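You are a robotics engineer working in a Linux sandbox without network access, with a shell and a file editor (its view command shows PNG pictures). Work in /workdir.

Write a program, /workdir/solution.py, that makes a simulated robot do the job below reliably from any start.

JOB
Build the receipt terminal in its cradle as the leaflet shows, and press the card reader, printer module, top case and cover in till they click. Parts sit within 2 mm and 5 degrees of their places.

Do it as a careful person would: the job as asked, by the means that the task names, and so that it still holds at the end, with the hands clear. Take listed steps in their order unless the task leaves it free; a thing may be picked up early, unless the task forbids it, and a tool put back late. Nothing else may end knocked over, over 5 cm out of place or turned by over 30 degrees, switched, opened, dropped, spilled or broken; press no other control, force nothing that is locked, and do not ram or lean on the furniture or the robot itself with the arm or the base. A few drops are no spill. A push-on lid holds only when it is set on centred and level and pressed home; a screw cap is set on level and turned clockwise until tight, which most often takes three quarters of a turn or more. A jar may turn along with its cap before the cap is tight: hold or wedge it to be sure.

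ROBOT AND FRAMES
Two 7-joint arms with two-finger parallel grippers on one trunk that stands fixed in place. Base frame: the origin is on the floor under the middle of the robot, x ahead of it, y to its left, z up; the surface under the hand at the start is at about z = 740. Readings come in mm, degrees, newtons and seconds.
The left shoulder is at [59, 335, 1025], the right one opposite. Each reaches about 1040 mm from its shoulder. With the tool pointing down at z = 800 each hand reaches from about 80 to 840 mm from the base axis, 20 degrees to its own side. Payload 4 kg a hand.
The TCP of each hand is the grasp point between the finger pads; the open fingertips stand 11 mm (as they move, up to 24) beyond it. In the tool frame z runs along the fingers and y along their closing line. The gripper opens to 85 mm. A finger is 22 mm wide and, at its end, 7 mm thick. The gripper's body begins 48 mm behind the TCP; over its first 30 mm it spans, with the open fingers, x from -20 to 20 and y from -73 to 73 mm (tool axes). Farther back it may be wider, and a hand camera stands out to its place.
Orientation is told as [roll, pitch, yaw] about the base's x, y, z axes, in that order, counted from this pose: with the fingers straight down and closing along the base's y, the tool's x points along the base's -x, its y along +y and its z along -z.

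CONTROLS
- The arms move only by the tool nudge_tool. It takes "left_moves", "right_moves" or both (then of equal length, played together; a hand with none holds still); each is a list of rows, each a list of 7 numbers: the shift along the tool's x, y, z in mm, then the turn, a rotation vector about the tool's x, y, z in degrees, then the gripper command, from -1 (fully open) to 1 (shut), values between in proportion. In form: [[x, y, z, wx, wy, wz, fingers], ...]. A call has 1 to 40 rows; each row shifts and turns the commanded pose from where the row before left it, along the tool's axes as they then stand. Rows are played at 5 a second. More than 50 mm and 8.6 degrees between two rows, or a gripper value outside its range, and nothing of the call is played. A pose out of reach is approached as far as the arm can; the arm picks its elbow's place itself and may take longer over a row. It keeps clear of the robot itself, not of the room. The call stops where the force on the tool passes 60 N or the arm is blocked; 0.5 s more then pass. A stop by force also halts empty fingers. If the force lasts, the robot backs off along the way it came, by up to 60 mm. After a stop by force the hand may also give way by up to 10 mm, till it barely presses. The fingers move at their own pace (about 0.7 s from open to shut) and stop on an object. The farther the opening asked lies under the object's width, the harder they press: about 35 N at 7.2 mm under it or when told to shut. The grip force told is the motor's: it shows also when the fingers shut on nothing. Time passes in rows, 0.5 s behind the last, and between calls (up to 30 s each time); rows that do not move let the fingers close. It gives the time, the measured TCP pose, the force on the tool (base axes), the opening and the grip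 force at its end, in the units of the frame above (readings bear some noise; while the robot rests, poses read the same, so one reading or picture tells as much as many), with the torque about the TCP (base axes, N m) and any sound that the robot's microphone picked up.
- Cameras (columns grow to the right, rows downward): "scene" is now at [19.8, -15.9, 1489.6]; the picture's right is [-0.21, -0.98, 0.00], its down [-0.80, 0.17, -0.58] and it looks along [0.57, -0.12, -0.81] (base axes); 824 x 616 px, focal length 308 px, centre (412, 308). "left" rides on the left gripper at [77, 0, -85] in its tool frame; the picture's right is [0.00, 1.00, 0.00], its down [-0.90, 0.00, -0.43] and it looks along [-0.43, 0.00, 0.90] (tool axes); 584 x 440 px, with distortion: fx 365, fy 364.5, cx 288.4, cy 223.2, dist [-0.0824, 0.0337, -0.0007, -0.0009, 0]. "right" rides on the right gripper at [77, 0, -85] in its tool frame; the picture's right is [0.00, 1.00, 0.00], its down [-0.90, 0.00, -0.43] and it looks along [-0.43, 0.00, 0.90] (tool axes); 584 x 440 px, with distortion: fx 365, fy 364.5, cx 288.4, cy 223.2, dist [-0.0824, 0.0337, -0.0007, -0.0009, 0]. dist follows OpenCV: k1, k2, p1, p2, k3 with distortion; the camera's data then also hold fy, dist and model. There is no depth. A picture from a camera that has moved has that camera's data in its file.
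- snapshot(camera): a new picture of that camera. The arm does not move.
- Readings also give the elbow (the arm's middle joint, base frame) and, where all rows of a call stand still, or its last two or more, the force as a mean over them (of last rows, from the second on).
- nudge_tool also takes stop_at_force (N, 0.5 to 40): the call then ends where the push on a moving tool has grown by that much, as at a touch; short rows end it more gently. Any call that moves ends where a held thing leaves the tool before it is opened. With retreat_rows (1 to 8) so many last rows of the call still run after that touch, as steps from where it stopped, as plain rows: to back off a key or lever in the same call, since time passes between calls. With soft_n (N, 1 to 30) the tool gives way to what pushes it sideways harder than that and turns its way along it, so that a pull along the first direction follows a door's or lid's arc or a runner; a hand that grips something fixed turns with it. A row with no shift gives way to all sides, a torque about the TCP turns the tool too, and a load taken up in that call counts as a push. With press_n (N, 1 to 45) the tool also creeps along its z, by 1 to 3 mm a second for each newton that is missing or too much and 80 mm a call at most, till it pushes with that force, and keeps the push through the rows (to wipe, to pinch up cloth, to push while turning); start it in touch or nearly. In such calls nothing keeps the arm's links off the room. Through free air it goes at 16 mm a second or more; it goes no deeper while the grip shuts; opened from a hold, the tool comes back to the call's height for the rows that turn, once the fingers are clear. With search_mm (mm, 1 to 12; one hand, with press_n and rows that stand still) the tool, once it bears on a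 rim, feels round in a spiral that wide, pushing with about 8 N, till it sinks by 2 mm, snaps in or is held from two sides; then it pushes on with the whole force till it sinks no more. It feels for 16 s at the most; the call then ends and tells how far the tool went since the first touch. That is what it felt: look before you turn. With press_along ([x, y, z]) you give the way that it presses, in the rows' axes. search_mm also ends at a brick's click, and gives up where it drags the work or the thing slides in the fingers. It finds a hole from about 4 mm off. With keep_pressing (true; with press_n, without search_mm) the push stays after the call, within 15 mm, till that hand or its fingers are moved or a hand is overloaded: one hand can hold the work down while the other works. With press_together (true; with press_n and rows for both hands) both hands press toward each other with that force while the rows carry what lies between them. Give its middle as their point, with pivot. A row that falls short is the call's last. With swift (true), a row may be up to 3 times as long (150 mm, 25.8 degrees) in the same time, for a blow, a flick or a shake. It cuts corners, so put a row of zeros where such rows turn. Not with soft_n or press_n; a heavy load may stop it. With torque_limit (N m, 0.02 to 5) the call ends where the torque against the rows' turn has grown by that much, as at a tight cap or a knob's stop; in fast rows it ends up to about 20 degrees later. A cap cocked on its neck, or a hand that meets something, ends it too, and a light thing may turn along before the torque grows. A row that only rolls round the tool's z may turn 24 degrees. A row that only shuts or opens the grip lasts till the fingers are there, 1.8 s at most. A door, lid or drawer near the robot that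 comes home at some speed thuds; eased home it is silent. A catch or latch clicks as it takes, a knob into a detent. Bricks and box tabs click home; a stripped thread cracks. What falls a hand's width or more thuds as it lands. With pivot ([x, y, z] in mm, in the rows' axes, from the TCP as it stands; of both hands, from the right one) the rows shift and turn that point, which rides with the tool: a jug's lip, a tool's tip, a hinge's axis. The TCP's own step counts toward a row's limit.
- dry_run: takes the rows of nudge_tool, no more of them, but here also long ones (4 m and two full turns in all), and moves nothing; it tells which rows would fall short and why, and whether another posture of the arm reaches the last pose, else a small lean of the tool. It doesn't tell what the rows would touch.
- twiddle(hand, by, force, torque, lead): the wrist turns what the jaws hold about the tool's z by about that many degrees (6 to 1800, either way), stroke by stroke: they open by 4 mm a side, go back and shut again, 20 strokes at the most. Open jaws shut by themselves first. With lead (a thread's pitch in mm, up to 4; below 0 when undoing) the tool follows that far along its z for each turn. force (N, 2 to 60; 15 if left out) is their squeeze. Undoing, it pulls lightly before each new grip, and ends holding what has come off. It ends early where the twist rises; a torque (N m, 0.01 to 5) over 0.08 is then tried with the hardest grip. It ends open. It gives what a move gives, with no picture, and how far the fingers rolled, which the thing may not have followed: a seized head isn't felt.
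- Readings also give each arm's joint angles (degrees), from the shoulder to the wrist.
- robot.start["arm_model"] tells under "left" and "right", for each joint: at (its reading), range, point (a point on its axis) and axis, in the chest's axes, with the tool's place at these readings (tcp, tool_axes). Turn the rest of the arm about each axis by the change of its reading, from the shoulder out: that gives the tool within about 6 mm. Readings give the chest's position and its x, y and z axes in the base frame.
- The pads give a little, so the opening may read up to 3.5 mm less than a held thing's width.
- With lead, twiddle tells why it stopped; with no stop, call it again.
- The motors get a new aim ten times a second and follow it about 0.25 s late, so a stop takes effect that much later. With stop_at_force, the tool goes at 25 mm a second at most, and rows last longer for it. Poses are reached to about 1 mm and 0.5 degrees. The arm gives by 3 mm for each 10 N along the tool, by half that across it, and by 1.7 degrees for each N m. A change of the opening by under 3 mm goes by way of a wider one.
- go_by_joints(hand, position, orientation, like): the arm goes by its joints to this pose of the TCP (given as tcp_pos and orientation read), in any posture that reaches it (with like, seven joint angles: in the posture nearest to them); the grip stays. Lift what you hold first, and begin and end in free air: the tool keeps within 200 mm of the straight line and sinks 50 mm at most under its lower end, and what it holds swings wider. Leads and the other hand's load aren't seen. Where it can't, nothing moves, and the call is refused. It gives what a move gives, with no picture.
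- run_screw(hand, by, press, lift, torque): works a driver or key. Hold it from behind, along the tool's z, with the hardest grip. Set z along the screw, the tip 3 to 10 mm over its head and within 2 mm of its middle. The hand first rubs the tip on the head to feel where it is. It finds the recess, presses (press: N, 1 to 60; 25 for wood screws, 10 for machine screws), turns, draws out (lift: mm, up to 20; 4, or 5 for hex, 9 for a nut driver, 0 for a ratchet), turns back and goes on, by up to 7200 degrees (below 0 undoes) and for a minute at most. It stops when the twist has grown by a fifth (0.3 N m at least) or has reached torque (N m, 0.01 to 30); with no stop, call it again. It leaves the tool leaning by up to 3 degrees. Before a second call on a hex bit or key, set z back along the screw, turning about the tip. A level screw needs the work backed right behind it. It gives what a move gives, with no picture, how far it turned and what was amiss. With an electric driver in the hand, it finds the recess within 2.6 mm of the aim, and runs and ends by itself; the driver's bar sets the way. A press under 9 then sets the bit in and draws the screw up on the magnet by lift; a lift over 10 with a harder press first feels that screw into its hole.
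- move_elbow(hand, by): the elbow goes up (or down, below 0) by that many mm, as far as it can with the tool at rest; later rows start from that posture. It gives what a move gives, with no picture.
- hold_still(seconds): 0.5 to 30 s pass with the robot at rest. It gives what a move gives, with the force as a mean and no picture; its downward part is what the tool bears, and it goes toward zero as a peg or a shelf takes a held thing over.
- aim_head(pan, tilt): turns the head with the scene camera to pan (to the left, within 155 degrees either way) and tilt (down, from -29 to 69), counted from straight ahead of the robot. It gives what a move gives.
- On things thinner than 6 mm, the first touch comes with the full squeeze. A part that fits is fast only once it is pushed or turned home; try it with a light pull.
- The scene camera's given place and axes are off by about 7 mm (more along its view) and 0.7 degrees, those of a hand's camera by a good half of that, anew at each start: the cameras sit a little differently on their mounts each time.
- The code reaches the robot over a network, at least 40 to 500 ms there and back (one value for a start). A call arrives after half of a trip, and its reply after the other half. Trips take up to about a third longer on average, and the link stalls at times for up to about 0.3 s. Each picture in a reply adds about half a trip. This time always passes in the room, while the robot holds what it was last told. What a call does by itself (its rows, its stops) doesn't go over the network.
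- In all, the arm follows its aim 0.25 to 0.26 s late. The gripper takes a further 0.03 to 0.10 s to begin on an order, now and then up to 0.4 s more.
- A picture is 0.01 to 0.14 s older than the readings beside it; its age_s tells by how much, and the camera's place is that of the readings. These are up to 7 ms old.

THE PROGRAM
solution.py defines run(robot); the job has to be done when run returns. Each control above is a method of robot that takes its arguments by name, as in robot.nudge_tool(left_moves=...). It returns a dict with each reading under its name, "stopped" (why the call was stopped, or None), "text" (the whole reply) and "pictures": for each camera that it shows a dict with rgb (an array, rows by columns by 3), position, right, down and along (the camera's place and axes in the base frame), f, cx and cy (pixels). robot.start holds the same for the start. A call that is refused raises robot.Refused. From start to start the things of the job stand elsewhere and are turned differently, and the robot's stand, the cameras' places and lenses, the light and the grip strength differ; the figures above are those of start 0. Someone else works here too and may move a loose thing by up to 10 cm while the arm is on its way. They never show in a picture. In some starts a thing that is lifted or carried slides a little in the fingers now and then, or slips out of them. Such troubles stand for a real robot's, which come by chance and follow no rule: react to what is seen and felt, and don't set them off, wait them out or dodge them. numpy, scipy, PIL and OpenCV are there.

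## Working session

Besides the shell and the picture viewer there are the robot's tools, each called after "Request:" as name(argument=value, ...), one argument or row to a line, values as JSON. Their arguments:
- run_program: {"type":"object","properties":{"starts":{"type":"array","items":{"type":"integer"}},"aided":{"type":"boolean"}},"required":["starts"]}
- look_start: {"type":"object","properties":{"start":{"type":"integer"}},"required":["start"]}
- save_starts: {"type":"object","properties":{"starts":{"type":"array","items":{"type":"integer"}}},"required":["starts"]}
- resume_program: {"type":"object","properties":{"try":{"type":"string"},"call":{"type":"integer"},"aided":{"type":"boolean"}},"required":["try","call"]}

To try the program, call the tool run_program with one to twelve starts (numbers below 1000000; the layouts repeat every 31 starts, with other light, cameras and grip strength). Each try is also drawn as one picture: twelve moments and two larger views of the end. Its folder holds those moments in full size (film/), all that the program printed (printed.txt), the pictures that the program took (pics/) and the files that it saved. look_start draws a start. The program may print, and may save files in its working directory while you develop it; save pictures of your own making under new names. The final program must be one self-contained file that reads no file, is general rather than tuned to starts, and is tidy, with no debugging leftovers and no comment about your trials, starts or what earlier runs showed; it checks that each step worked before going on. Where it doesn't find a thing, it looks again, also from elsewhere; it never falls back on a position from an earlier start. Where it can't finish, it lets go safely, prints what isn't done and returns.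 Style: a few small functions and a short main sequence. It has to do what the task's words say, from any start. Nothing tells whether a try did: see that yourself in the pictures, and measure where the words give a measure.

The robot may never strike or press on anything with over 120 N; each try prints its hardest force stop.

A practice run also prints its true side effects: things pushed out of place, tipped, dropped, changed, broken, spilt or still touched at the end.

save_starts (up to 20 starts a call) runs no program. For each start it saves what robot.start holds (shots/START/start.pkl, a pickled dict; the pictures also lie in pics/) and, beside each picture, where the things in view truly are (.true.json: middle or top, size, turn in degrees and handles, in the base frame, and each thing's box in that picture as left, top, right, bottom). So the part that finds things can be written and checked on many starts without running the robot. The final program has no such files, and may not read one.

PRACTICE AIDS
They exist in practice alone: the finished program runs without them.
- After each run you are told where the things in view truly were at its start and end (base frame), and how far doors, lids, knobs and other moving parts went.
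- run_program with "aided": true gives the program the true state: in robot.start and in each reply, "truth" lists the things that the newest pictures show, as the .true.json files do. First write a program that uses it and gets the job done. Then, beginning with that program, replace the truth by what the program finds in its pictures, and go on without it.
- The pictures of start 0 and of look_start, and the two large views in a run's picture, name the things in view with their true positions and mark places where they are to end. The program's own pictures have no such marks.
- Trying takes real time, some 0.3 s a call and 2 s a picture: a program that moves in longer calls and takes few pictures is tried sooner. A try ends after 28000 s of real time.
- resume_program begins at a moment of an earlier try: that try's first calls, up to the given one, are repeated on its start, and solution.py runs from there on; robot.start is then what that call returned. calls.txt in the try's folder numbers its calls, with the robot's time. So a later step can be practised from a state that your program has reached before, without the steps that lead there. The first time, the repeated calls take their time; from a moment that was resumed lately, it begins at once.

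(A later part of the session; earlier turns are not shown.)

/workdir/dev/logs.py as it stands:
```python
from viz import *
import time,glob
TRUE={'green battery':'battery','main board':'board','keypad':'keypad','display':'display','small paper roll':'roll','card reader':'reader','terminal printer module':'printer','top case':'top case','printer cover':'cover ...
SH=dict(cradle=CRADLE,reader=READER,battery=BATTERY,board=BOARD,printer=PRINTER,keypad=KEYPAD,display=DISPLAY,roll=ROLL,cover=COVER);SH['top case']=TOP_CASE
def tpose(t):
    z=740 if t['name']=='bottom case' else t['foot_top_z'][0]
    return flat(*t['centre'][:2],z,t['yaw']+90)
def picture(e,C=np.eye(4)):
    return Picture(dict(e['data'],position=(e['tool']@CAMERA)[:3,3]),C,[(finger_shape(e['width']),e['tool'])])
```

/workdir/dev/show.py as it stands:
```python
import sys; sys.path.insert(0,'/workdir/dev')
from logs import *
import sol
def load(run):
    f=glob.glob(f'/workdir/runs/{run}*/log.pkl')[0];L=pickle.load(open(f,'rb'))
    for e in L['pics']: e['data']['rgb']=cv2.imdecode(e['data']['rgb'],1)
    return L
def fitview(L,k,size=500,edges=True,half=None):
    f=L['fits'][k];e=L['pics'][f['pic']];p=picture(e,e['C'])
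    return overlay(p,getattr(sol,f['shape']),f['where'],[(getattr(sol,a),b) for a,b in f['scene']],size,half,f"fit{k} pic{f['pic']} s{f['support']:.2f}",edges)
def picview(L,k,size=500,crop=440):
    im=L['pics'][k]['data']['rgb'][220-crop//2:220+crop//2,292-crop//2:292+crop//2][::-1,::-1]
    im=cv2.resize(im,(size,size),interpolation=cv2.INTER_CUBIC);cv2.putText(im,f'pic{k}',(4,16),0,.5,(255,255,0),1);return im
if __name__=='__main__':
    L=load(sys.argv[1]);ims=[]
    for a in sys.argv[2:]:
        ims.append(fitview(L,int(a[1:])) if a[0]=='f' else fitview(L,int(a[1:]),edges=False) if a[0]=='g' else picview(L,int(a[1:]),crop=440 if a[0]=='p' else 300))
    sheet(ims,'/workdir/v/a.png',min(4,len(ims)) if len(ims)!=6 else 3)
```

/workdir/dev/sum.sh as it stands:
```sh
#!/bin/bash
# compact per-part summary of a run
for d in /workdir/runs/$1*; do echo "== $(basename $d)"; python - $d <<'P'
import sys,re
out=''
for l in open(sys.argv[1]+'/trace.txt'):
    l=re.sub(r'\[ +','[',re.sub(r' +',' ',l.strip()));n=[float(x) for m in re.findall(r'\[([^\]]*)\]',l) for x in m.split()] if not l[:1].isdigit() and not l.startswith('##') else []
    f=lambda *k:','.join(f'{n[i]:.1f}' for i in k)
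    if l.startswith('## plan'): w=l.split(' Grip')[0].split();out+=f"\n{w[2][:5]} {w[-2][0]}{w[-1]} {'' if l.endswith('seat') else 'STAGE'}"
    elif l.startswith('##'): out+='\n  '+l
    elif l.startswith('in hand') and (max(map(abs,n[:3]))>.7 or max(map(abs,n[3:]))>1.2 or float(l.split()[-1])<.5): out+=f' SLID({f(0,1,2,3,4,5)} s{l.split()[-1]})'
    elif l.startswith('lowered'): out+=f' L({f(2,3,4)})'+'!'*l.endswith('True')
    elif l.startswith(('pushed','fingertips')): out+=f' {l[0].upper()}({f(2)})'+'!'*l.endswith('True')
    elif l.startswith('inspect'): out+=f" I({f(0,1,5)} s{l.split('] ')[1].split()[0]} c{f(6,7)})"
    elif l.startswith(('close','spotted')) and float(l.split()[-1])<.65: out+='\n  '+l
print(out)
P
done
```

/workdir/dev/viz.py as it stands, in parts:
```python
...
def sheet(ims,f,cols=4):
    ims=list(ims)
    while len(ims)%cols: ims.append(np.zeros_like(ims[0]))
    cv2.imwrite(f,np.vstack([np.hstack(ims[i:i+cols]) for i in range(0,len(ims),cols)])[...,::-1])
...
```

Request:
run_program(
  starts=[31,32,33,35,41,44,51,55],
)

```text
start 31: the program ran to its end; ended at 651 s after 356 calls; force stops 0; side effects: none; picture: runs/013_start31/film.png
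truly, at the start (base frame, mm): green battery middle [438.0, 71.0, 749.0], turned 37.0 degrees; main board middle [570.0, 7.0, 757.0], turned -119.0 degrees; keypad middle [566.0, -259.0, 746.0], turned 152.0 degrees; display middle [375.0, -122.0, 745.0], turned 62.0 degrees; small paper roll middle [643.0, 256.0, 755.0], turned -47.0 degrees; card reader middle [497.0, 155.0, 745.0], turned 96.0 degrees; terminal printer module middle [714.0, 22.0, 756.0], turned -99.0 degrees; top case middle [539.0, -406.0, 756.0], turned -30.0 degrees; printer cover middle [701.0, -300.0, 757.0], turned -114.0 degrees; bottom case middle [595.0, -140.0, 765.0], turned -90.0 degrees; board rest middle [570.0, 7.0, 747.0], turned -31.0 degrees; roll rest middle [700.0, 130.0, 744.0], turned 0.0 degrees
truly, at the end (base frame, mm): green battery middle [568.0, -135.0, 768.0], turned -92.0 degrees; main board middle [551.0, -135.0, 784.0], turned -93.0 degrees; keypad middle [566.0, -259.0, 746.0], turned 152.0 degrees; display middle [375.0, -122.0, 745.0], turned 62.0 degrees; small paper roll middle [643.0, 256.0, 755.0], turned -47.0 degrees; card reader middle [506.0, -133.0, 767.0], turned -92.0 degrees; terminal printer module middle [741.0, -28.0, 758.0], turned -93.0 degrees; top case middle [539.0, -406.0, 756.0], turned -30.0 degrees; printer cover middle [701.0, -300.0, 757.0], turned -114.0 degrees; module nest middle [555.0, -675.0, 750.0], turned -86.0 degrees; bottom case middle [584.0, -136.0, 772.0], turned -92.0 degrees; bare printer module middle [678.0, -720.0, 756.0], turned 82.0 degrees
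Starting again: the printer module is not in the fingers.
Starting again: the printer module is not in the fingers.
Stopped: the printer module is not to be seen. Not done: printer module, keypad, display, top case, paper roll, cover.

start 32: the program ran to its end; ended at 682 s after 379 calls; force stops 0; side effects: none; picture: runs/013_start32/film.png
truly, at the start (base frame, mm): green battery middle [456.0, -43.0, 749.0], turned 139.0 degrees; main board middle [495.0, 106.0, 757.0], turned -112.0 degrees; keypad middle [463.0, -245.0, 746.0], turned 124.0 degrees; display middle [624.0, -226.0, 745.0], turned 108.0 degrees; small paper roll middle [638.0, 1.0, 755.0], turned 170.0 degrees; card reader middle [779.0, 21.0, 745.0], turned -33.0 degrees; terminal printer module middle [633.0, 261.0, 756.0], turned 28.0 degrees; top case middle [640.0, -374.0, 756.0], turned 106.0 degrees; printer cover middle [738.0, -212.0, 757.0], turned -85.0 degrees; board rest middle [495.0, 106.0, 747.0], turned -24.0 degrees; bottom case middle [645.0, -90.0, 765.0], turned -90.0 degrees; roll rest middle [750.0, 180.0, 744.0], turned 0.0 degrees
truly, at the end (base frame, mm): keypad middle [576.0, -89.0, 782.0], turned -90.0 degrees; display middle [641.0, -89.0, 781.0], turned -90.0 degrees; small paper roll middle [722.0, -90.0, 770.0], turned 90.0 degrees; terminal printer module middle [714.0, -89.0, 767.0], turned -90.0 degrees; top case middle [609.0, -89.0, 786.0], turned -90.0 degrees; printer cover middle [714.0, -89.0, 788.0], turned -90.0 degrees; module nest middle [605.0, -625.0, 750.0], turned -86.0 degrees; board rest middle [495.0, 106.0, 747.0], turned -24.0 degrees
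Starting again: the cover is not in the fingers.
The terminal is built.

start 33: the program ran to its end; ended at 650 s after 380 calls; force stops 0; side effects: none; picture: runs/013_start33/film.png
truly, at the start (base frame, mm): green battery middle [387.0, 108.0, 749.0], turned -121.0 degrees; main board middle [567.0, 237.0, 757.0], turned -81.0 degrees; keypad middle [727.0, -230.0, 746.0], turned -4.0 degrees; display middle [557.0, -64.0, 745.0], turned -17.0 degrees; small paper roll middle [683.0, 265.0, 755.0], turned -117.0 degrees; card reader middle [641.0, 159.0, 745.0], turned -84.0 degrees; terminal printer module middle [771.0, 219.0, 756.0], turned 138.0 degrees; top case middle [449.0, -220.0, 756.0], turned 139.0 degrees; printer cover middle [677.0, -81.0, 757.0], turned -99.0 degrees; bottom case middle [645.0, 60.0, 765.0], turned -90.0 degrees; roll rest middle [750.0, 330.0, 744.0], turned 0.0 degrees; module nest middle [605.0, -475.0, 750.0], turned -86.0 degrees
truly, at the end (base frame, mm): keypad middle [576.0, 60.0, 782.0], turned -90.0 degrees; display middle [641.0, 59.0, 781.0], turned -90.0 degrees; top case middle [609.0, 60.0, 786.0], turned -90.0 degrees; printer cover middle [714.0, 60.0, 788.0], turned -90.0 degrees; module nest middle [605.0, -475.0, 750.0], turned -86.0 degrees; board rest middle [567.0, 237.0, 747.0], turned 7.0 degrees; bare printer module middle [728.0, -520.0, 756.0], turned 82.0 degrees; roll rest middle [750.0, 330.0, 744.0], turned 0.0 degrees
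Starting again: the fingers met something over the keypad.
The terminal is built.

start 35: the program ran to its end; ended at 861 s after 504 calls; force stops 0; side effects: none; picture: runs/013_start35/film.png
truly, at the start (base frame, mm): green battery middle [566.0, 149.0, 749.0], turned 110.0 degrees; main board middle [616.0, 233.0, 757.0], turned -87.0 degrees; keypad middle [650.0, -148.0, 746.0], turned -97.0 degrees; display middle [476.0, 31.0, 745.0], turned -178.0 degrees; small paper roll middle [743.0, 359.0, 755.0], turned 56.0 degrees; card reader middle [511.0, 259.0, 745.0], turned 37.0 degrees; terminal printer module middle [774.0, 133.0, 756.0], turned -166.0 degrees; top case middle [449.0, -126.0, 756.0], turned 98.0 degrees; printer cover middle [760.0, -132.0, 757.0], turned 61.0 degrees; board rest middle [616.0, 233.0, 747.0], turned 1.0 degrees; bottom case middle [645.0, 10.0, 765.0], turned -90.0 degrees; roll rest middle [750.0, 280.0, 744.0], turned 0.0 degrees
truly, at the end (base frame, mm): keypad middle [577.0, 10.0, 782.0], turned -90.0 degrees; display middle [641.0, 9.0, 781.0], turned -90.0 degrees; top case middle [609.0, 10.0, 786.0], turned -90.0 degrees; printer cover middle [714.0, 10.0, 788.0], turned -90.0 degrees; module nest middle [605.0, -525.0, 750.0], turned -86.0 degrees; board rest middle [616.0, 233.0, 747.0], turned 1.0 degrees; bare printer module middle [728.0, -570.0, 756.0], turned 82.0 degrees; roll rest middle [750.0, 280.0, 744.0], turned 0.0 degrees
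Starting again: the left hand did not get to its place (stopped in row 12 (left hand): the held thing left the tool; the commanded pose is now the measured one).
Starting again: the right hand did not get to its place (stopped in row 11 (right hand): the held thing left the tool; the commanded pose is now the measured one).
The terminal is built.

start 41: the program ran to its end; ended at 709 s after 413 calls; force stops 0; side effects: none; picture: runs/013_start41/film.png
truly, at the start (base frame, mm): green battery middle [387.0, -87.0, 749.0], turned -58.0 degrees; main board middle [584.0, 77.0, 757.0], turned -64.0 degrees; keypad middle [418.0, -202.0, 746.0], turned -170.0 degrees; display middle [653.0, -299.0, 745.0], turned -143.0 degrees; small paper roll middle [734.0, 203.0, 755.0], turned -85.0 degrees; card reader middle [522.0, -251.0, 745.0], turned 75.0 degrees; terminal printer module middle [730.0, 39.0, 756.0], turned -112.0 degrees; top case middle [518.0, -435.0, 756.0], turned 71.0 degrees; printer cover middle [775.0, -274.0, 757.0], turned -87.0 degrees; bottom case middle [645.0, -140.0, 765.0], turned -90.0 degrees; board rest middle [584.0, 77.0, 747.0], turned 24.0 degrees
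truly, at the end (base frame, mm): keypad middle [577.0, -139.0, 782.0], turned -90.0 degrees; display middle [641.0, -139.0, 781.0], turned -90.0 degrees; small paper roll middle [723.0, -139.0, 770.0], turned 90.0 degrees; top case middle [609.0, -140.0, 786.0], turned -90.0 degrees; printer cover middle [714.0, -139.0, 788.0], turned -90.0 degrees; module nest middle [605.0, -675.0, 750.0], turned -86.0 degrees; bottom case middle [645.0, -139.0, 765.0], turned -90.0 degrees
Starting again: the right hand did not get to its place (stopped in row 9 (right hand): the held thing left the tool; the commanded pose is now the measured one).
The terminal is built.

start 44: the program ran to its end; ended at 652 s after 419 calls; force stops 0; side effects: none; picture: runs/013_start44/film.png
truly, at the start (base frame, mm): green battery middle [487.0, 99.0, 749.0], turned 21.0 degrees; main board middle [618.0, 147.0, 757.0], turned -69.0 degrees; keypad middle [456.0, -15.0, 746.0], turned -124.0 degrees; display middle [618.0, -175.0, 745.0], turned -111.0 degrees; small paper roll middle [841.0, 211.0, 755.0], turned 23.0 degrees; card reader middle [593.0, 247.0, 745.0], turned 70.0 degrees; terminal printer module middle [742.0, 113.0, 756.0], turned 7.0 degrees; top case middle [657.0, -339.0, 756.0], turned 141.0 degrees; printer cover middle [760.0, -172.0, 757.0], turned -81.0 degrees; bottom case middle [645.0, -40.0, 765.0], turned -90.0 degrees; board rest middle [618.0, 147.0, 747.0], turned 19.0 degrees
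truly, at the end (base frame, mm): keypad middle [577.0, -39.0, 782.0], turned -90.0 degrees; display middle [642.0, -40.0, 781.0], turned -90.0 degrees; small paper roll middle [723.0, -40.0, 770.0], turned -91.0 degrees; top case middle [609.0, -40.0, 786.0], turned -90.0 degrees; printer cover middle [715.0, -40.0, 788.0], turned -90.0 degrees; module nest middle [605.0, -575.0, 750.0], turned -86.0 degrees; board rest middle [618.0, 147.0, 747.0], turned 19.0 degrees; bare printer module middle [728.0, -620.0, 756.0], turned 82.0 degrees
The terminal is built.

start 51: the program ran to its end; ended at 604 s after 356 calls; force stops 0; side effects: none; picture: runs/013_start51/film.png
truly, at the start (base frame, mm): green battery middle [597.0, 308.0, 749.0], turned -73.0 degrees; main board middle [581.0, 133.0, 757.0], turned -73.0 degrees; keypad middle [569.0, -129.0, 746.0], turned 173.0 degrees; display middle [709.0, -132.0, 745.0], turned -100.0 degrees; small paper roll middle [696.0, 356.0, 755.0], turned 36.0 degrees; card reader middle [531.0, -16.0, 745.0], turned 99.0 degrees; terminal printer module middle [708.0, 215.0, 756.0], turned 171.0 degrees; top case middle [631.0, -305.0, 756.0], turned -79.0 degrees; printer cover middle [806.0, -156.0, 757.0], turned -79.0 degrees; bottom case middle [695.0, 10.0, 765.0], turned -90.0 degrees
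truly, at the end (base frame, mm): main board middle [659.0, 11.0, 773.0], turned -90.0 degrees; keypad middle [626.0, 11.0, 782.0], turned -90.0 degrees; display middle [689.0, 4.0, 784.0], turned -91.0 degrees; small paper roll middle [696.0, 356.0, 755.0], turned 36.0 degrees; card reader middle [616.0, 11.0, 756.0], turned -89.0 degrees; terminal printer module middle [764.0, 10.0, 767.0], turned -90.0 degrees; top case middle [631.0, -305.0, 756.0], turned -79.0 degrees; printer cover middle [806.0, -156.0, 757.0], turned -79.0 degrees; module nest middle [655.0, -525.0, 750.0], turned -86.0 degrees; board rest middle [581.0, 133.0, 747.0], turned 15.0 degrees
Starting again: the display is not in the fingers.
Starting again: the display is not in the fingers.
Stopped: the display is not to be seen. Not done: display, top case, paper roll, cover.

start 55: the program ran to its end; ended at 754 s after 401 calls; force stops 0; side effects: none; picture: runs/013_start55/film.png
truly, at the start (base frame, mm): green battery middle [757.0, -157.0, 749.0], turned 21.0 degrees; main board middle [505.0, 100.0, 757.0], turned -57.0 degrees; keypad middle [485.0, -159.0, 746.0], turned 86.0 degrees; display middle [656.0, -150.0, 745.0], turned -69.0 degrees; small paper roll middle [641.0, 82.0, 755.0], turned 145.0 degrees; card reader middle [478.0, -78.0, 745.0], turned -155.0 degrees; terminal printer module middle [697.0, 317.0, 756.0], turned 149.0 degrees; top case middle [604.0, -298.0, 756.0], turned 53.0 degrees; printer cover middle [741.0, -298.0, 757.0], turned 94.0 degrees; roll rest middle [750.0, 230.0, 744.0], turned 0.0 degrees; bottom case middle [645.0, -40.0, 765.0], turned -90.0 degrees
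truly, at the end (base frame, mm): keypad middle [577.0, -39.0, 782.0], turned -90.0 degrees; display middle [641.0, -39.0, 781.0], turned 90.0 degrees; small paper roll middle [723.0, -39.0, 770.0], turned 90.0 degrees; terminal printer module middle [714.0, -39.0, 767.0], turned -90.0 degrees; top case middle [609.0, -39.0, 786.0], turned -90.0 degrees; printer cover middle [714.0, -39.0, 788.0], turned -90.0 degrees; module nest middle [605.0, -575.0, 750.0], turned -86.0 degrees; board rest middle [505.0, 100.0, 747.0], turned 31.0 degrees; bare printer module middle [728.0, -620.0, 756.0], turned 82.0 degrees
The terminal is built.
```

```bash
cd /workdir; bash dev/sum.sh 013 | grep -E '==|SLID|Start|close|spot|L\(.*L\(|Stop|F\(.*F\(' | cut -c1-200
```

```text
== 013_start31
batte r0  SLID(-0.5,0.3,-0.2,1.3,0.6,-0.1 s0.87) L(0.5,-0.3,0.2) I(0.1,0.4,0.0 s0.82 c-0.8,-0.4)
  ## Starting again: the printer module is not in the fingers.
  close printer module [719.54 37.44 740. 0. 0. 176.45] 0.0
  spotted printer module [733.41 -29.55 740. 0. 0. -2.51] 0.52
  close printer module [731.89 -28.61 740. 0. 0. -2.53] 0.49
  spotted printer module [495.68 -129.07 740. -0. -0. -179.58] 0.54
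  close printer module [497.15 -128.83 740. -0. -0. -179.59] 0.55
  ## Starting again: the printer module is not in the fingers.
  close printer module [505.79 -122.84 740. 0. 0. -2.45] 0.51
  spotted printer module [733.24 -29.62 740. 0. 0. -2.13] 0.53
  close printer module [732.07 -28.63 740. 0. 0. -2.52] 0.5
  spotted printer module [733.24 -29.48 740. 0. 0. -1.79] 0.54
  close printer module [731.72 -28.58 740. 0. 0. -2.46] 0.49
  ## Stopped: the printer module is not to be seen. Not done: printer module, keypad, display, top case, paper roll, cover.
== 013_start32
card r0  SLID(0.2,0.1,-0.1,0.2,-1.3,0.0 s0.98) L(0.1,0.8,0.4) F(0.3)! I(-0.1,-0.1,0.1 s0.92 c0.7,0.5)
print l19  SLID(0.4,1.0,0.4,0.8,-1.2,1.0 s0.66) L(-1.2,0.2,1.3) P(0.2)! I(0.5,-0.1,0.1 s0.82 c-1.1,0.7)
  close top case [639.97 -374.05 740. -0. -0. -164.36] 0.63
  ## Starting again: the cover is not in the fingers.
  close cover [742.25 -217.43 740. -0. -0. -172.71] 0.1
== 013_start33
main l0  SLID(0.7,-0.0,0.9,0.1,-0.3,-0.1 s0.68) L(0.1,-0.6,-0.4) I(0.2,-0.1,-0.1 s0.74 c0.3,0.2)
print l27 STAGE SLID(0.1,-0.5,0.2,-0.4,-0.3,0.0 s0.47)
  ## Starting again: the fingers met something over the keypad.
  close keypad [718.15 -235.14 740. 0. 0. 87.65] 0.15
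cover l12  SLID(2.0,-0.1,0.1,-0.2,-2.5,-0.0 s0.91) L(0.5,-0.2,14.4) SLID(-1.9,0.2,-0.1,0.2,2.6,0.1 s0.81) L(0.8,-0.1,2.2) P(-0.0)! I(1.1,0.1,0.1 s0.95 c-1.2,-0.4)
== 013_start35
batte l0  SLID(0.8,0.1,0.0,1.4,-0.2,-0.1 s0.93) L(0.1,-0.5,0.0) I(0.1,-0.4,-0.1 s0.87 c-0.3,-0.7)
print l21  SLID(1.7,-0.3,-1.3,-0.1,-3.2,-0.1 s0.69) L(0.1,-0.8,1.1) P(0.3)! I(0.5,0.1,0.6 s0.76 c-0.5,-0.3)
  ## Starting again: the left hand did not get to its place (stopped in row 12 (left hand): the held thing left the tool; the commanded pose is now the measured one).
  close display [417.67 10.77 739.99 -0. 0.1 -4.01] -0.01
displ l0  L(-1.1,0.1,6.9) L(-0.5,-0.5,0.6) I(0.1,-0.3,0.1 s0.99 c-0.7,-0.8)
paper l11  SLID(0.3,0.1,-1.9,0.3,0.0,0.2 s1.0) L(1.0,0.4,-1.4) I(1.5,0.7,0.6 s1.0 c-0.5,-0.6)
  ## Starting again: the right hand did not get to its place (stopped in row 11 (right hand): the held thing left the tool; the commanded pose is now the measured one).
  close cover [755.66 -127.56 740. 0. 0. -23.95] 0.06
== 013_start41
print r24  SLID(-0.4,-0.0,-2.7,0.1,0.4,0.3 s0.66) L(0.5,-0.6,1.2) P(0.1)! I(0.3,-0.1,0.1 s0.62 c-0.5,-0.1)
  ## Starting again: the right hand did not get to its place (stopped in row 9 (right hand): the held thing left the tool; the commanded pose is now the measured one).
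  close top case [516.92 -429.66 740. 0. 0. 157.48] 0.05
top r0  SLID(-1.2,0.1,-7.1,0.1,2.6,-0.2 s0.69) L(-0.1,0.2,1.4) P(-0.1)! I(-0.4,-0.3,-0.1 s0.89 c-0.0,0.2)
cover r8  SLID(-0.0,-0.0,0.3,0.0,1.5,-0.1 s0.99) L(1.0,0.5,2.1) P(0.3)! I(0.6,0.4,0.3 s0.92 c-0.5,-0.0)
== 013_start44
keypa l0  L(0.7,-0.4,5.9) L(0.9,-0.2,6.4) L(0.7,-0.7,6.2) L(-0.7,0.6,0.4) I(-0.2,0.3,0.2 s0.87 c-0.2,-0.4)
cover r8  SLID(0.5,0.2,0.6,0.4,1.7,-0.1 s0.88) L(0.7,-0.6,1.6) P(0.1)! I(0.4,-0.0,-0.1 s0.92 c-0.1,-0.2)
== 013_start51
print l17  SLID(0.5,-0.8,0.6,-0.7,-1.2,-1.1 s0.72) L(-0.6,0.2,1.9) P(0.8)! I(0.6,-0.1,0.2 s0.82 c0.0,0.2)
  ## Starting again: the display is not in the fingers.
  close display [708.87 -132.89 740. 0. 0. 170.23] 0.08
  ## Starting again: the display is not in the fingers.
  close display [635.28 -114.08 740. 0. 0. 9.82] 0.08
  close display [614.7 -19.54 740. 0. 0. -89.74] 0.43
  spotted display [591.8 -9.29 740. -0. -0. -178.83] 0.52
  close display [592.76 -10.2 740. 0. 0. 0.12] 0.52
  ## Stopped: the display is not to be seen. Not done: display, top case, paper roll, cover.
== 013_start55
batte r21 STAGE SLID(-0.0,0.9,-0.7,0.8,0.0,-0.1 s0.73)
batte l0  SLID(0.8,-0.2,-0.8,-1.0,0.1,-0.5 s0.91) L(0.4,-0.3,0.6) I(0.0,-0.4,0.2 s0.81 c-0.6,-0.2)
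print l14  SLID(0.7,0.7,0.7,0.4,-1.5,0.6 s0.65) L(1.1,-0.5,0.8) P(-0.1)! I(0.5,-0.1,0.1 s0.71 c-0.7,0.5)
displ r0  L(-0.4,0.2,6.6) L(0.1,-0.3,0.7) I(0.0,0.1,0.0 s0.99 c-0.6,0.5)
cover r25  L(0.2,-1.0,15.6) L(0.5,1.2,3.7) L(1.2,-0.5,1.0) P(-0.2)! I(1.4,-0.4,0.0 s0.93 c-1.1,0.5)
```

```bash
cd /workdir; for s in 31 51; do echo == $s; grep -B9 -A3 'Starting' runs/013_start$s/trace.txt | grep -v '^   fit' | sed 's/stopped in row \([0-9]*\).*left the tool.*one/LOST\1/' | cut -c1-150; done;  for s in 32 33 35 41; do echo == $s; grep -B4 -A14 'Starting' runs/013_start$s/trace.txt | grep -vE '^   fit|spotted' | sed 's/stopped in row \([0-9]*\).*left the tool.*one/LOST\1/' | cut -c1-130 | grep -B4 -A3 -E 'Starting'; done
```

```text
== 31
186 r 3 714.4 20.8 797.5 | -0.3 -15.4 -9.0 F 0.2 0.8 -0.1 w 81.3  
187 r 1 710.9 22.7 795.3 | -0.3 -14.9 -8.4 F 0.2 0.4 0.4 w 81.3  
188 r 8 stop_a=8 709.7 22.2 781.0 | -0.3 -14.9 -8.4 F 0.4 0.4 0.8 w 81.3  
189 r 1 710.7 23.4 781.2 | 0.2 -14.9 -9.1 F -0.7 -0.4 0.9 w 81.6  
190 r 1 710.7 23.4 781.3 | 0.2 -14.9 -9.1 F 0.5 0.4 1.2 w 81.2  
191 r 1 711.7 23.2 781.5 | 0.2 -14.9 -9.1 F -1.1 -0.6 -0.3 w 81.2  
192 r 1 711.1 22.5 781.0 | -0.4 -15.4 -8.4 F -0.2 0.3 0.2 w 81.2  
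193 r 1 710.9 22.4 780.7 | -0.4 -15.4 -8.4 F 0.1 0.4 0.1 w 63.2  
195 pic 37 right [710.9  22.4 780.9] F [-0.02, 0.2, -0.02]
## Starting again: the printer module is not in the fingers.
196 r 7 712.5 21.9 851.7 | -0.4 -15.4 -8.4 F -0.2 1.0 -0.2 w 63.2  
197 r 1 712.6 21.7 851.6 | -0.4 -15.4 -8.4 F 0.1 0.1 -0.1 w 85.1  
198 r 16 399.8 -442.5 958.9 | 0.3 0.2 -40.0 F -0.1 0.0 0.3 w 85.1  
--
275 r 1 508.1 -129.2 782.1 | 0.1 21.2 0.3 F 0.5 -0.6 0.1 w 81.2  
276 r 1 506.9 -129.9 782.3 | -0.5 20.9 0.0 F 0.4 -0.6 0.0 w 81.2  
277 r 1 506.5 -128.7 781.6 | 0.0 20.7 0.2 F 0.4 0.0 0.0 w 81.2  
278 r 1 506.2 -129.8 781.7 | 0.2 21.2 0.3 F -0.6 -0.7 0.5 w 81.2  
279 r 1 507.6 -131.6 782.4 | -0.1 21.1 0.2 F 1.2 -3.3 2.6 w 71.0  
281 pic 58 right [ 507.6 -131.6  782.5] F [1.94, -3.61, 2.58]
282 r 5 505.9 -127.2 845.5 | 0.1 21.4 0.7 F -0.4 0.1 -1.2 w 63.6 LOST5 
## Starting again: the printer module is not in the fingers.
283 r 1 506.0 -127.5 850.0 | 0.1 21.3 0.7 F 0.0 -0.9 0.2 w 63.6  
284 r 1 505.9 -127.5 849.8 | 0.1 21.3 0.7 F -0.2 0.2 -0.3 w 85.6  
285 r 4 494.8 -129.4 851.7 | 0.1 0.1 -10.3 F -0.5 0.6 0.3 w 85.6  
== 51
226 pic 46 right [ 707.8 -131.2  825.2] F [0.13, -0.07, 0.18]
227 r 3 710.0 -133.0 771.7 | 0.3 -2.9 -10.1 F 0.7 0.0 -0.3 w 85.2  
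228 r 8 stop_a=8 708.3 -133.0 755.2 | 0.3 -2.8 -10.0 F 0.5 0.2 0.7 w 85.2  
229 r 1 708.2 -130.9 755.4 | -0.2 -3.0 -10.0 F -0.2 0.2 0.0 w 85.2  
230 r 1 708.2 -132.1 755.2 | -0.1 -3.4 -9.5 F -1.1 -0.9 -0.3 w 85.2  
231 r 1 708.5 -131.1 755.5 | 0.3 -2.8 -10.0 F -1.1 -0.8 0.1 w 85.2  
232 r 1 709.2 -131.4 757.2 | 0.1 -2.9 -10.0 F 0.7 -1.3 2.8 w 68.8  
234 pic 47 right [ 709.2 -131.4  757.2] F [0.01, -0.8, 2.47]
## Starting again: the display is not in the fingers.
235 r 10 709.4 -130.4 847.7 | 0.3 -2.9 -10.0 F 0.1 -0.1 0.4 w 68.4  
236 r 1 709.4 -130.4 847.6 | 0.3 -2.8 -10.0 F -0.4 -0.3 0.3 w 85.2  
237 r 2 700.0 -127.5 838.5 | -0.2 0.3 -17.6 F -0.1 -1.0 1.0 w 85.2  
--
280 r 1 632.5 -111.8 755.2 | 0.2 3.2 -169.3 F 0.4 0.3 -0.5 w 85.2  
281 r 1 634.3 -111.7 755.0 | -0.3 2.9 -169.8 F -0.3 0.0 -0.4 w 85.2  
282 r 1 632.9 -111.4 755.4 | -0.2 2.9 -169.7 F -0.2 0.3 -0.6 w 85.2  
283 r 1 633.5 -111.9 757.3 | 0.2 3.0 -169.7 F 1.3 -1.0 3.8 w 75.8  
285 pic 59 right [ 633.5 -111.9  757.3] F [0.36, -0.25, 3.48]
286 r 5 632.7 -110.3 825.7 | 0.0 3.1 -169.7 F -0.3 -0.8 -1.3 w 75.8  
287 r 4 688.9 11.6 825.7 | 0.5 3.0 179.9 F 1.1 -0.4 -0.5 w 67.4 LOST4 
## Starting again: the display is not in the fingers.
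288 r 3 687.8 10.9 849.6 | 0.5 3.0 179.9 F 0.1 0.0 -1.1 w 68.7  
289 r 1 688.0 10.8 849.5 | 0.5 3.0 179.9 F 0.0 -0.3 0.4 w 84.8  
290 r 21 624.3 -109.4 841.1 | 0.3 0.0 -13.6 F -0.5 -0.9 0.2 w 84.8  
== 32
314 r 4 736.4 -211.5 805.0 | 0.3 6.1 -174.6 F 0.5 -0.1 0.2 w 42.3  
315 r 8 stop_a=8 736.6 -212.4 790.0 | 0.2 6.1 -174.7 F -0.6 -0.1 0.6 w 42.3  
316 r 1 736.7 -212.4 790.2 | 0.2 6.2 -175.2 F 0.4 -0.9 0.3 w 24.4  
318 pic 66 right [ 736.7 -212.4  790.1] F [0.02, -0.06, 0.2]
## Starting again: the cover is not in the fingers.
319 r 6 736.4 -212.2 850.4 | 0.2 6.2 -175.2 F 0.7 0.0 0.6 w 24.4  
320 r 1 736.4 -212.1 849.9 | 0.2 6.1 -175.1 F 0.0 0.0 1.0 w 85.3  
321 r 19 730.3 -208.4 853.8 | 0.3 -0.1 -24.3 F 0.6 0.2 -0.2 w 85.3  
== 33
196 pic 45 right [ 725.9 -230.2  831.1] F [0.07, -0.14, -0.13]
197 r 3 727.4 -230.3 779.3 | 0.0 -0.1 176.0 F 0.0 0.0 -0.1 w 61.2  
198 r 7 stop_a=8 727.1 -230.0 770.9 | 0.3 0.0 176.0 F -3.4 0.1 6.8 w 61.7  
## Starting again: the fingers met something over the keypad.
199 r 9 727.0 -230.1 850.4 | -0.1 0.0 176.0 F -1.1 -0.1 0.3 w 61.2  
200 r 1 727.0 -230.1 850.7 | -0.1 0.0 175.6 F 0.5 -0.7 -0.8 w 85.3  
201 r 20 718.8 -225.8 842.2 | 0.1 -0.1 -26.4 F -0.3 -0.2 0.1 w 85.3  
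== 35
263 l 5 415.1 8.7 826.3 | 0.0 -0.2 -179.9 F -0.4 -0.4 -0.2 w 75.9  
264 l 23 510.3 9.8 824.6 | -0.1 -0.2 103.0 F 0.4 0.1 -0.3 w 69.2 LOST12 
## Starting again: the left hand did not get to its place (LOST12).
265 l 3 509.1 8.7 852.3 | -0.1 -0.1 103.1 F -0.6 -0.4 0.0 w 69.2  
266 l 1 509.1 8.7 851.9 | 0.0 -0.1 103.1 F 0.4 -0.6 0.0 w 85.4  
267 l 14 405.2 9.9 841.6 | 0.0 0.3 -7.6 F -0.2 0.0 -0.5 w 85.4  
--
279 l 6 420.5 110.1 997.5 | 0.0 0.0 0.0 F -0.2 -0.7 0.4 w 85.4  
--
413 r 6 755.7 -127.5 874.2 | -0.2 15.2 151.0 F -0.6 -0.2 -0.4 w 31.8  
414 r 27 643.6 -82.8 873.8 | 5.8 -0.2 -138.9 F 0.6 0.9 0.2 w 25.0 LOST11 
## Starting again: the right hand did not get to its place (LOST11).
415 r 1 643.8 -82.6 873.7 | 6.0 -0.2 -139.0 F 0.0 0.5 0.6 w 25.0  
416 r 1 643.8 -82.6 873.7 | 6.0 -0.2 -139.0 F 0.0 0.6 0.5 w 85.1  
417 r 16 742.0 -131.5 852.3 | 3.6 -5.1 -18.9 F 0.4 0.0 0.4 w 85.1  
== 41
263 r 5 523.3 -436.9 841.6 | -0.3 0.1 161.5 F 0.1 0.3 -0.8 w 78.1  
264 r 25 545.8 -353.9 840.8 | 0.0 0.2 -144.4 F 0.0 1.5 -0.3 w 70.3 LOST9 
## Starting again: the right hand did not get to its place (LOST9).
265 r 1 545.0 -355.9 850.1 | 0.1 0.1 -144.6 F 0.1 0.5 0.1 w 70.3  
266 r 1 544.9 -355.7 850.4 | 0.1 0.1 -144.6 F -0.1 -1.2 0.7 w 85.4  
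267 r 13 509.6 -429.5 851.5 | 0.0 0.0 -47.5 F -0.4 -0.4 0.9 w 85.4  
```

```bash
cd /workdir; grep -E 'pic [0-9]+ (l|r)' runs/013_start31/trace.txt | awk '$3>=36 && $3<=48' | cut -c1-60 | tr '\n' ';'; echo; grep -E 'pic [0-9]+ (l|r)' runs/013_start51/trace.txt | awk '$3>=59 && $3<=70' | cut -c1-50| tr '\n' ';'; python - <<'E'
import sys; sys.path.insert(0,'/workdir/dev')
from show import *
A=load('013_start31');B=load('013_start51')
sheet([picview(A,36),picview(A,37),picview(A,47,crop=300),picview(A,58),picview(B,58),picview(B,59),picview(B,69),picview(B,len(B['pics'])-1)],'v/a.png',4)
E
```

```text
185 pic 36 right [711.8  23.2 845.8] F [0.07, -0.07, -0.26];195 pic 37 right [710.9  22.4 780.9] F [-0.02, 0.2, -0.02];201 pic 38 left [693.5  28.4 850.7] F [0.05, -0.15, -0.09];205 pic 39 left [ 420.3  340.3 1003.9] F [0.16, -0.2, 0.04];209 pic 40 left [ 651.   330.  1005.9] F [-0.24, -0.03, 0.05;212 pic 41 left [ 649.   108.4 1003.7] F [-0.03, -0.1, -0.26;216 pic 42 left [ 421.3  110.1 1004.2] F [0.18, -0.1, 0.34];220 pic 43 right [ 420.9 -342.  1005. ] F [0.08, -0.28, -0.1;224 pic 44 right [ 651.1 -330.5 1005.1] F [-0.22, -0.11, 0.1;227 pic 45 right [ 650.8 -109.1 1005.9] F [-0.2, -0.15, -0.1;231 pic 46 right [ 418.8 -109.7 1005.5] F [0.11, -0.13, 0.43;234 pic 47 right [715.4 -31.1 849.7] F [0.13, -0.08, -0.15];238 pic 48 left [ 421.5  341.  1004.2] F [0.24, -0.07, -0.05;
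285 pic 59 right [ 633.5 -111.9  757.3] F [0.36, -;292 pic 60 right [ 624.6 -109.4  840.6] F [-0.08, ;296 pic 61 left [ 421.5  338.3 1005.5] F [-0.11, 0;299 pic 62 left [ 648.5  331.2 1003.3] F [-0.15, 0;302 pic 63 left [ 649.5  111.3 1006.4] F [0.07, 0.;305 pic 64 left [ 420.3  109.  1006. ] F [0.01, -0;310 pic 65 right [ 421.2 -341.1 1004.2] F [0.21, 0;313 pic 66 right [ 650.  -332.7 1004.9] F [0.18, -;316 pic 67 right [ 648.7 -108.3 1004.1] F [0.04, 0;319 pic 68 right [ 421.6 -112.1 1004.7] F [0.08, 0;322 pic 69 right [605.4 -18.1 840.8] F [-0.02, -0.;327 pic 70 left [ 420.1  340.3 1003. ] F [0.01, -0;
```

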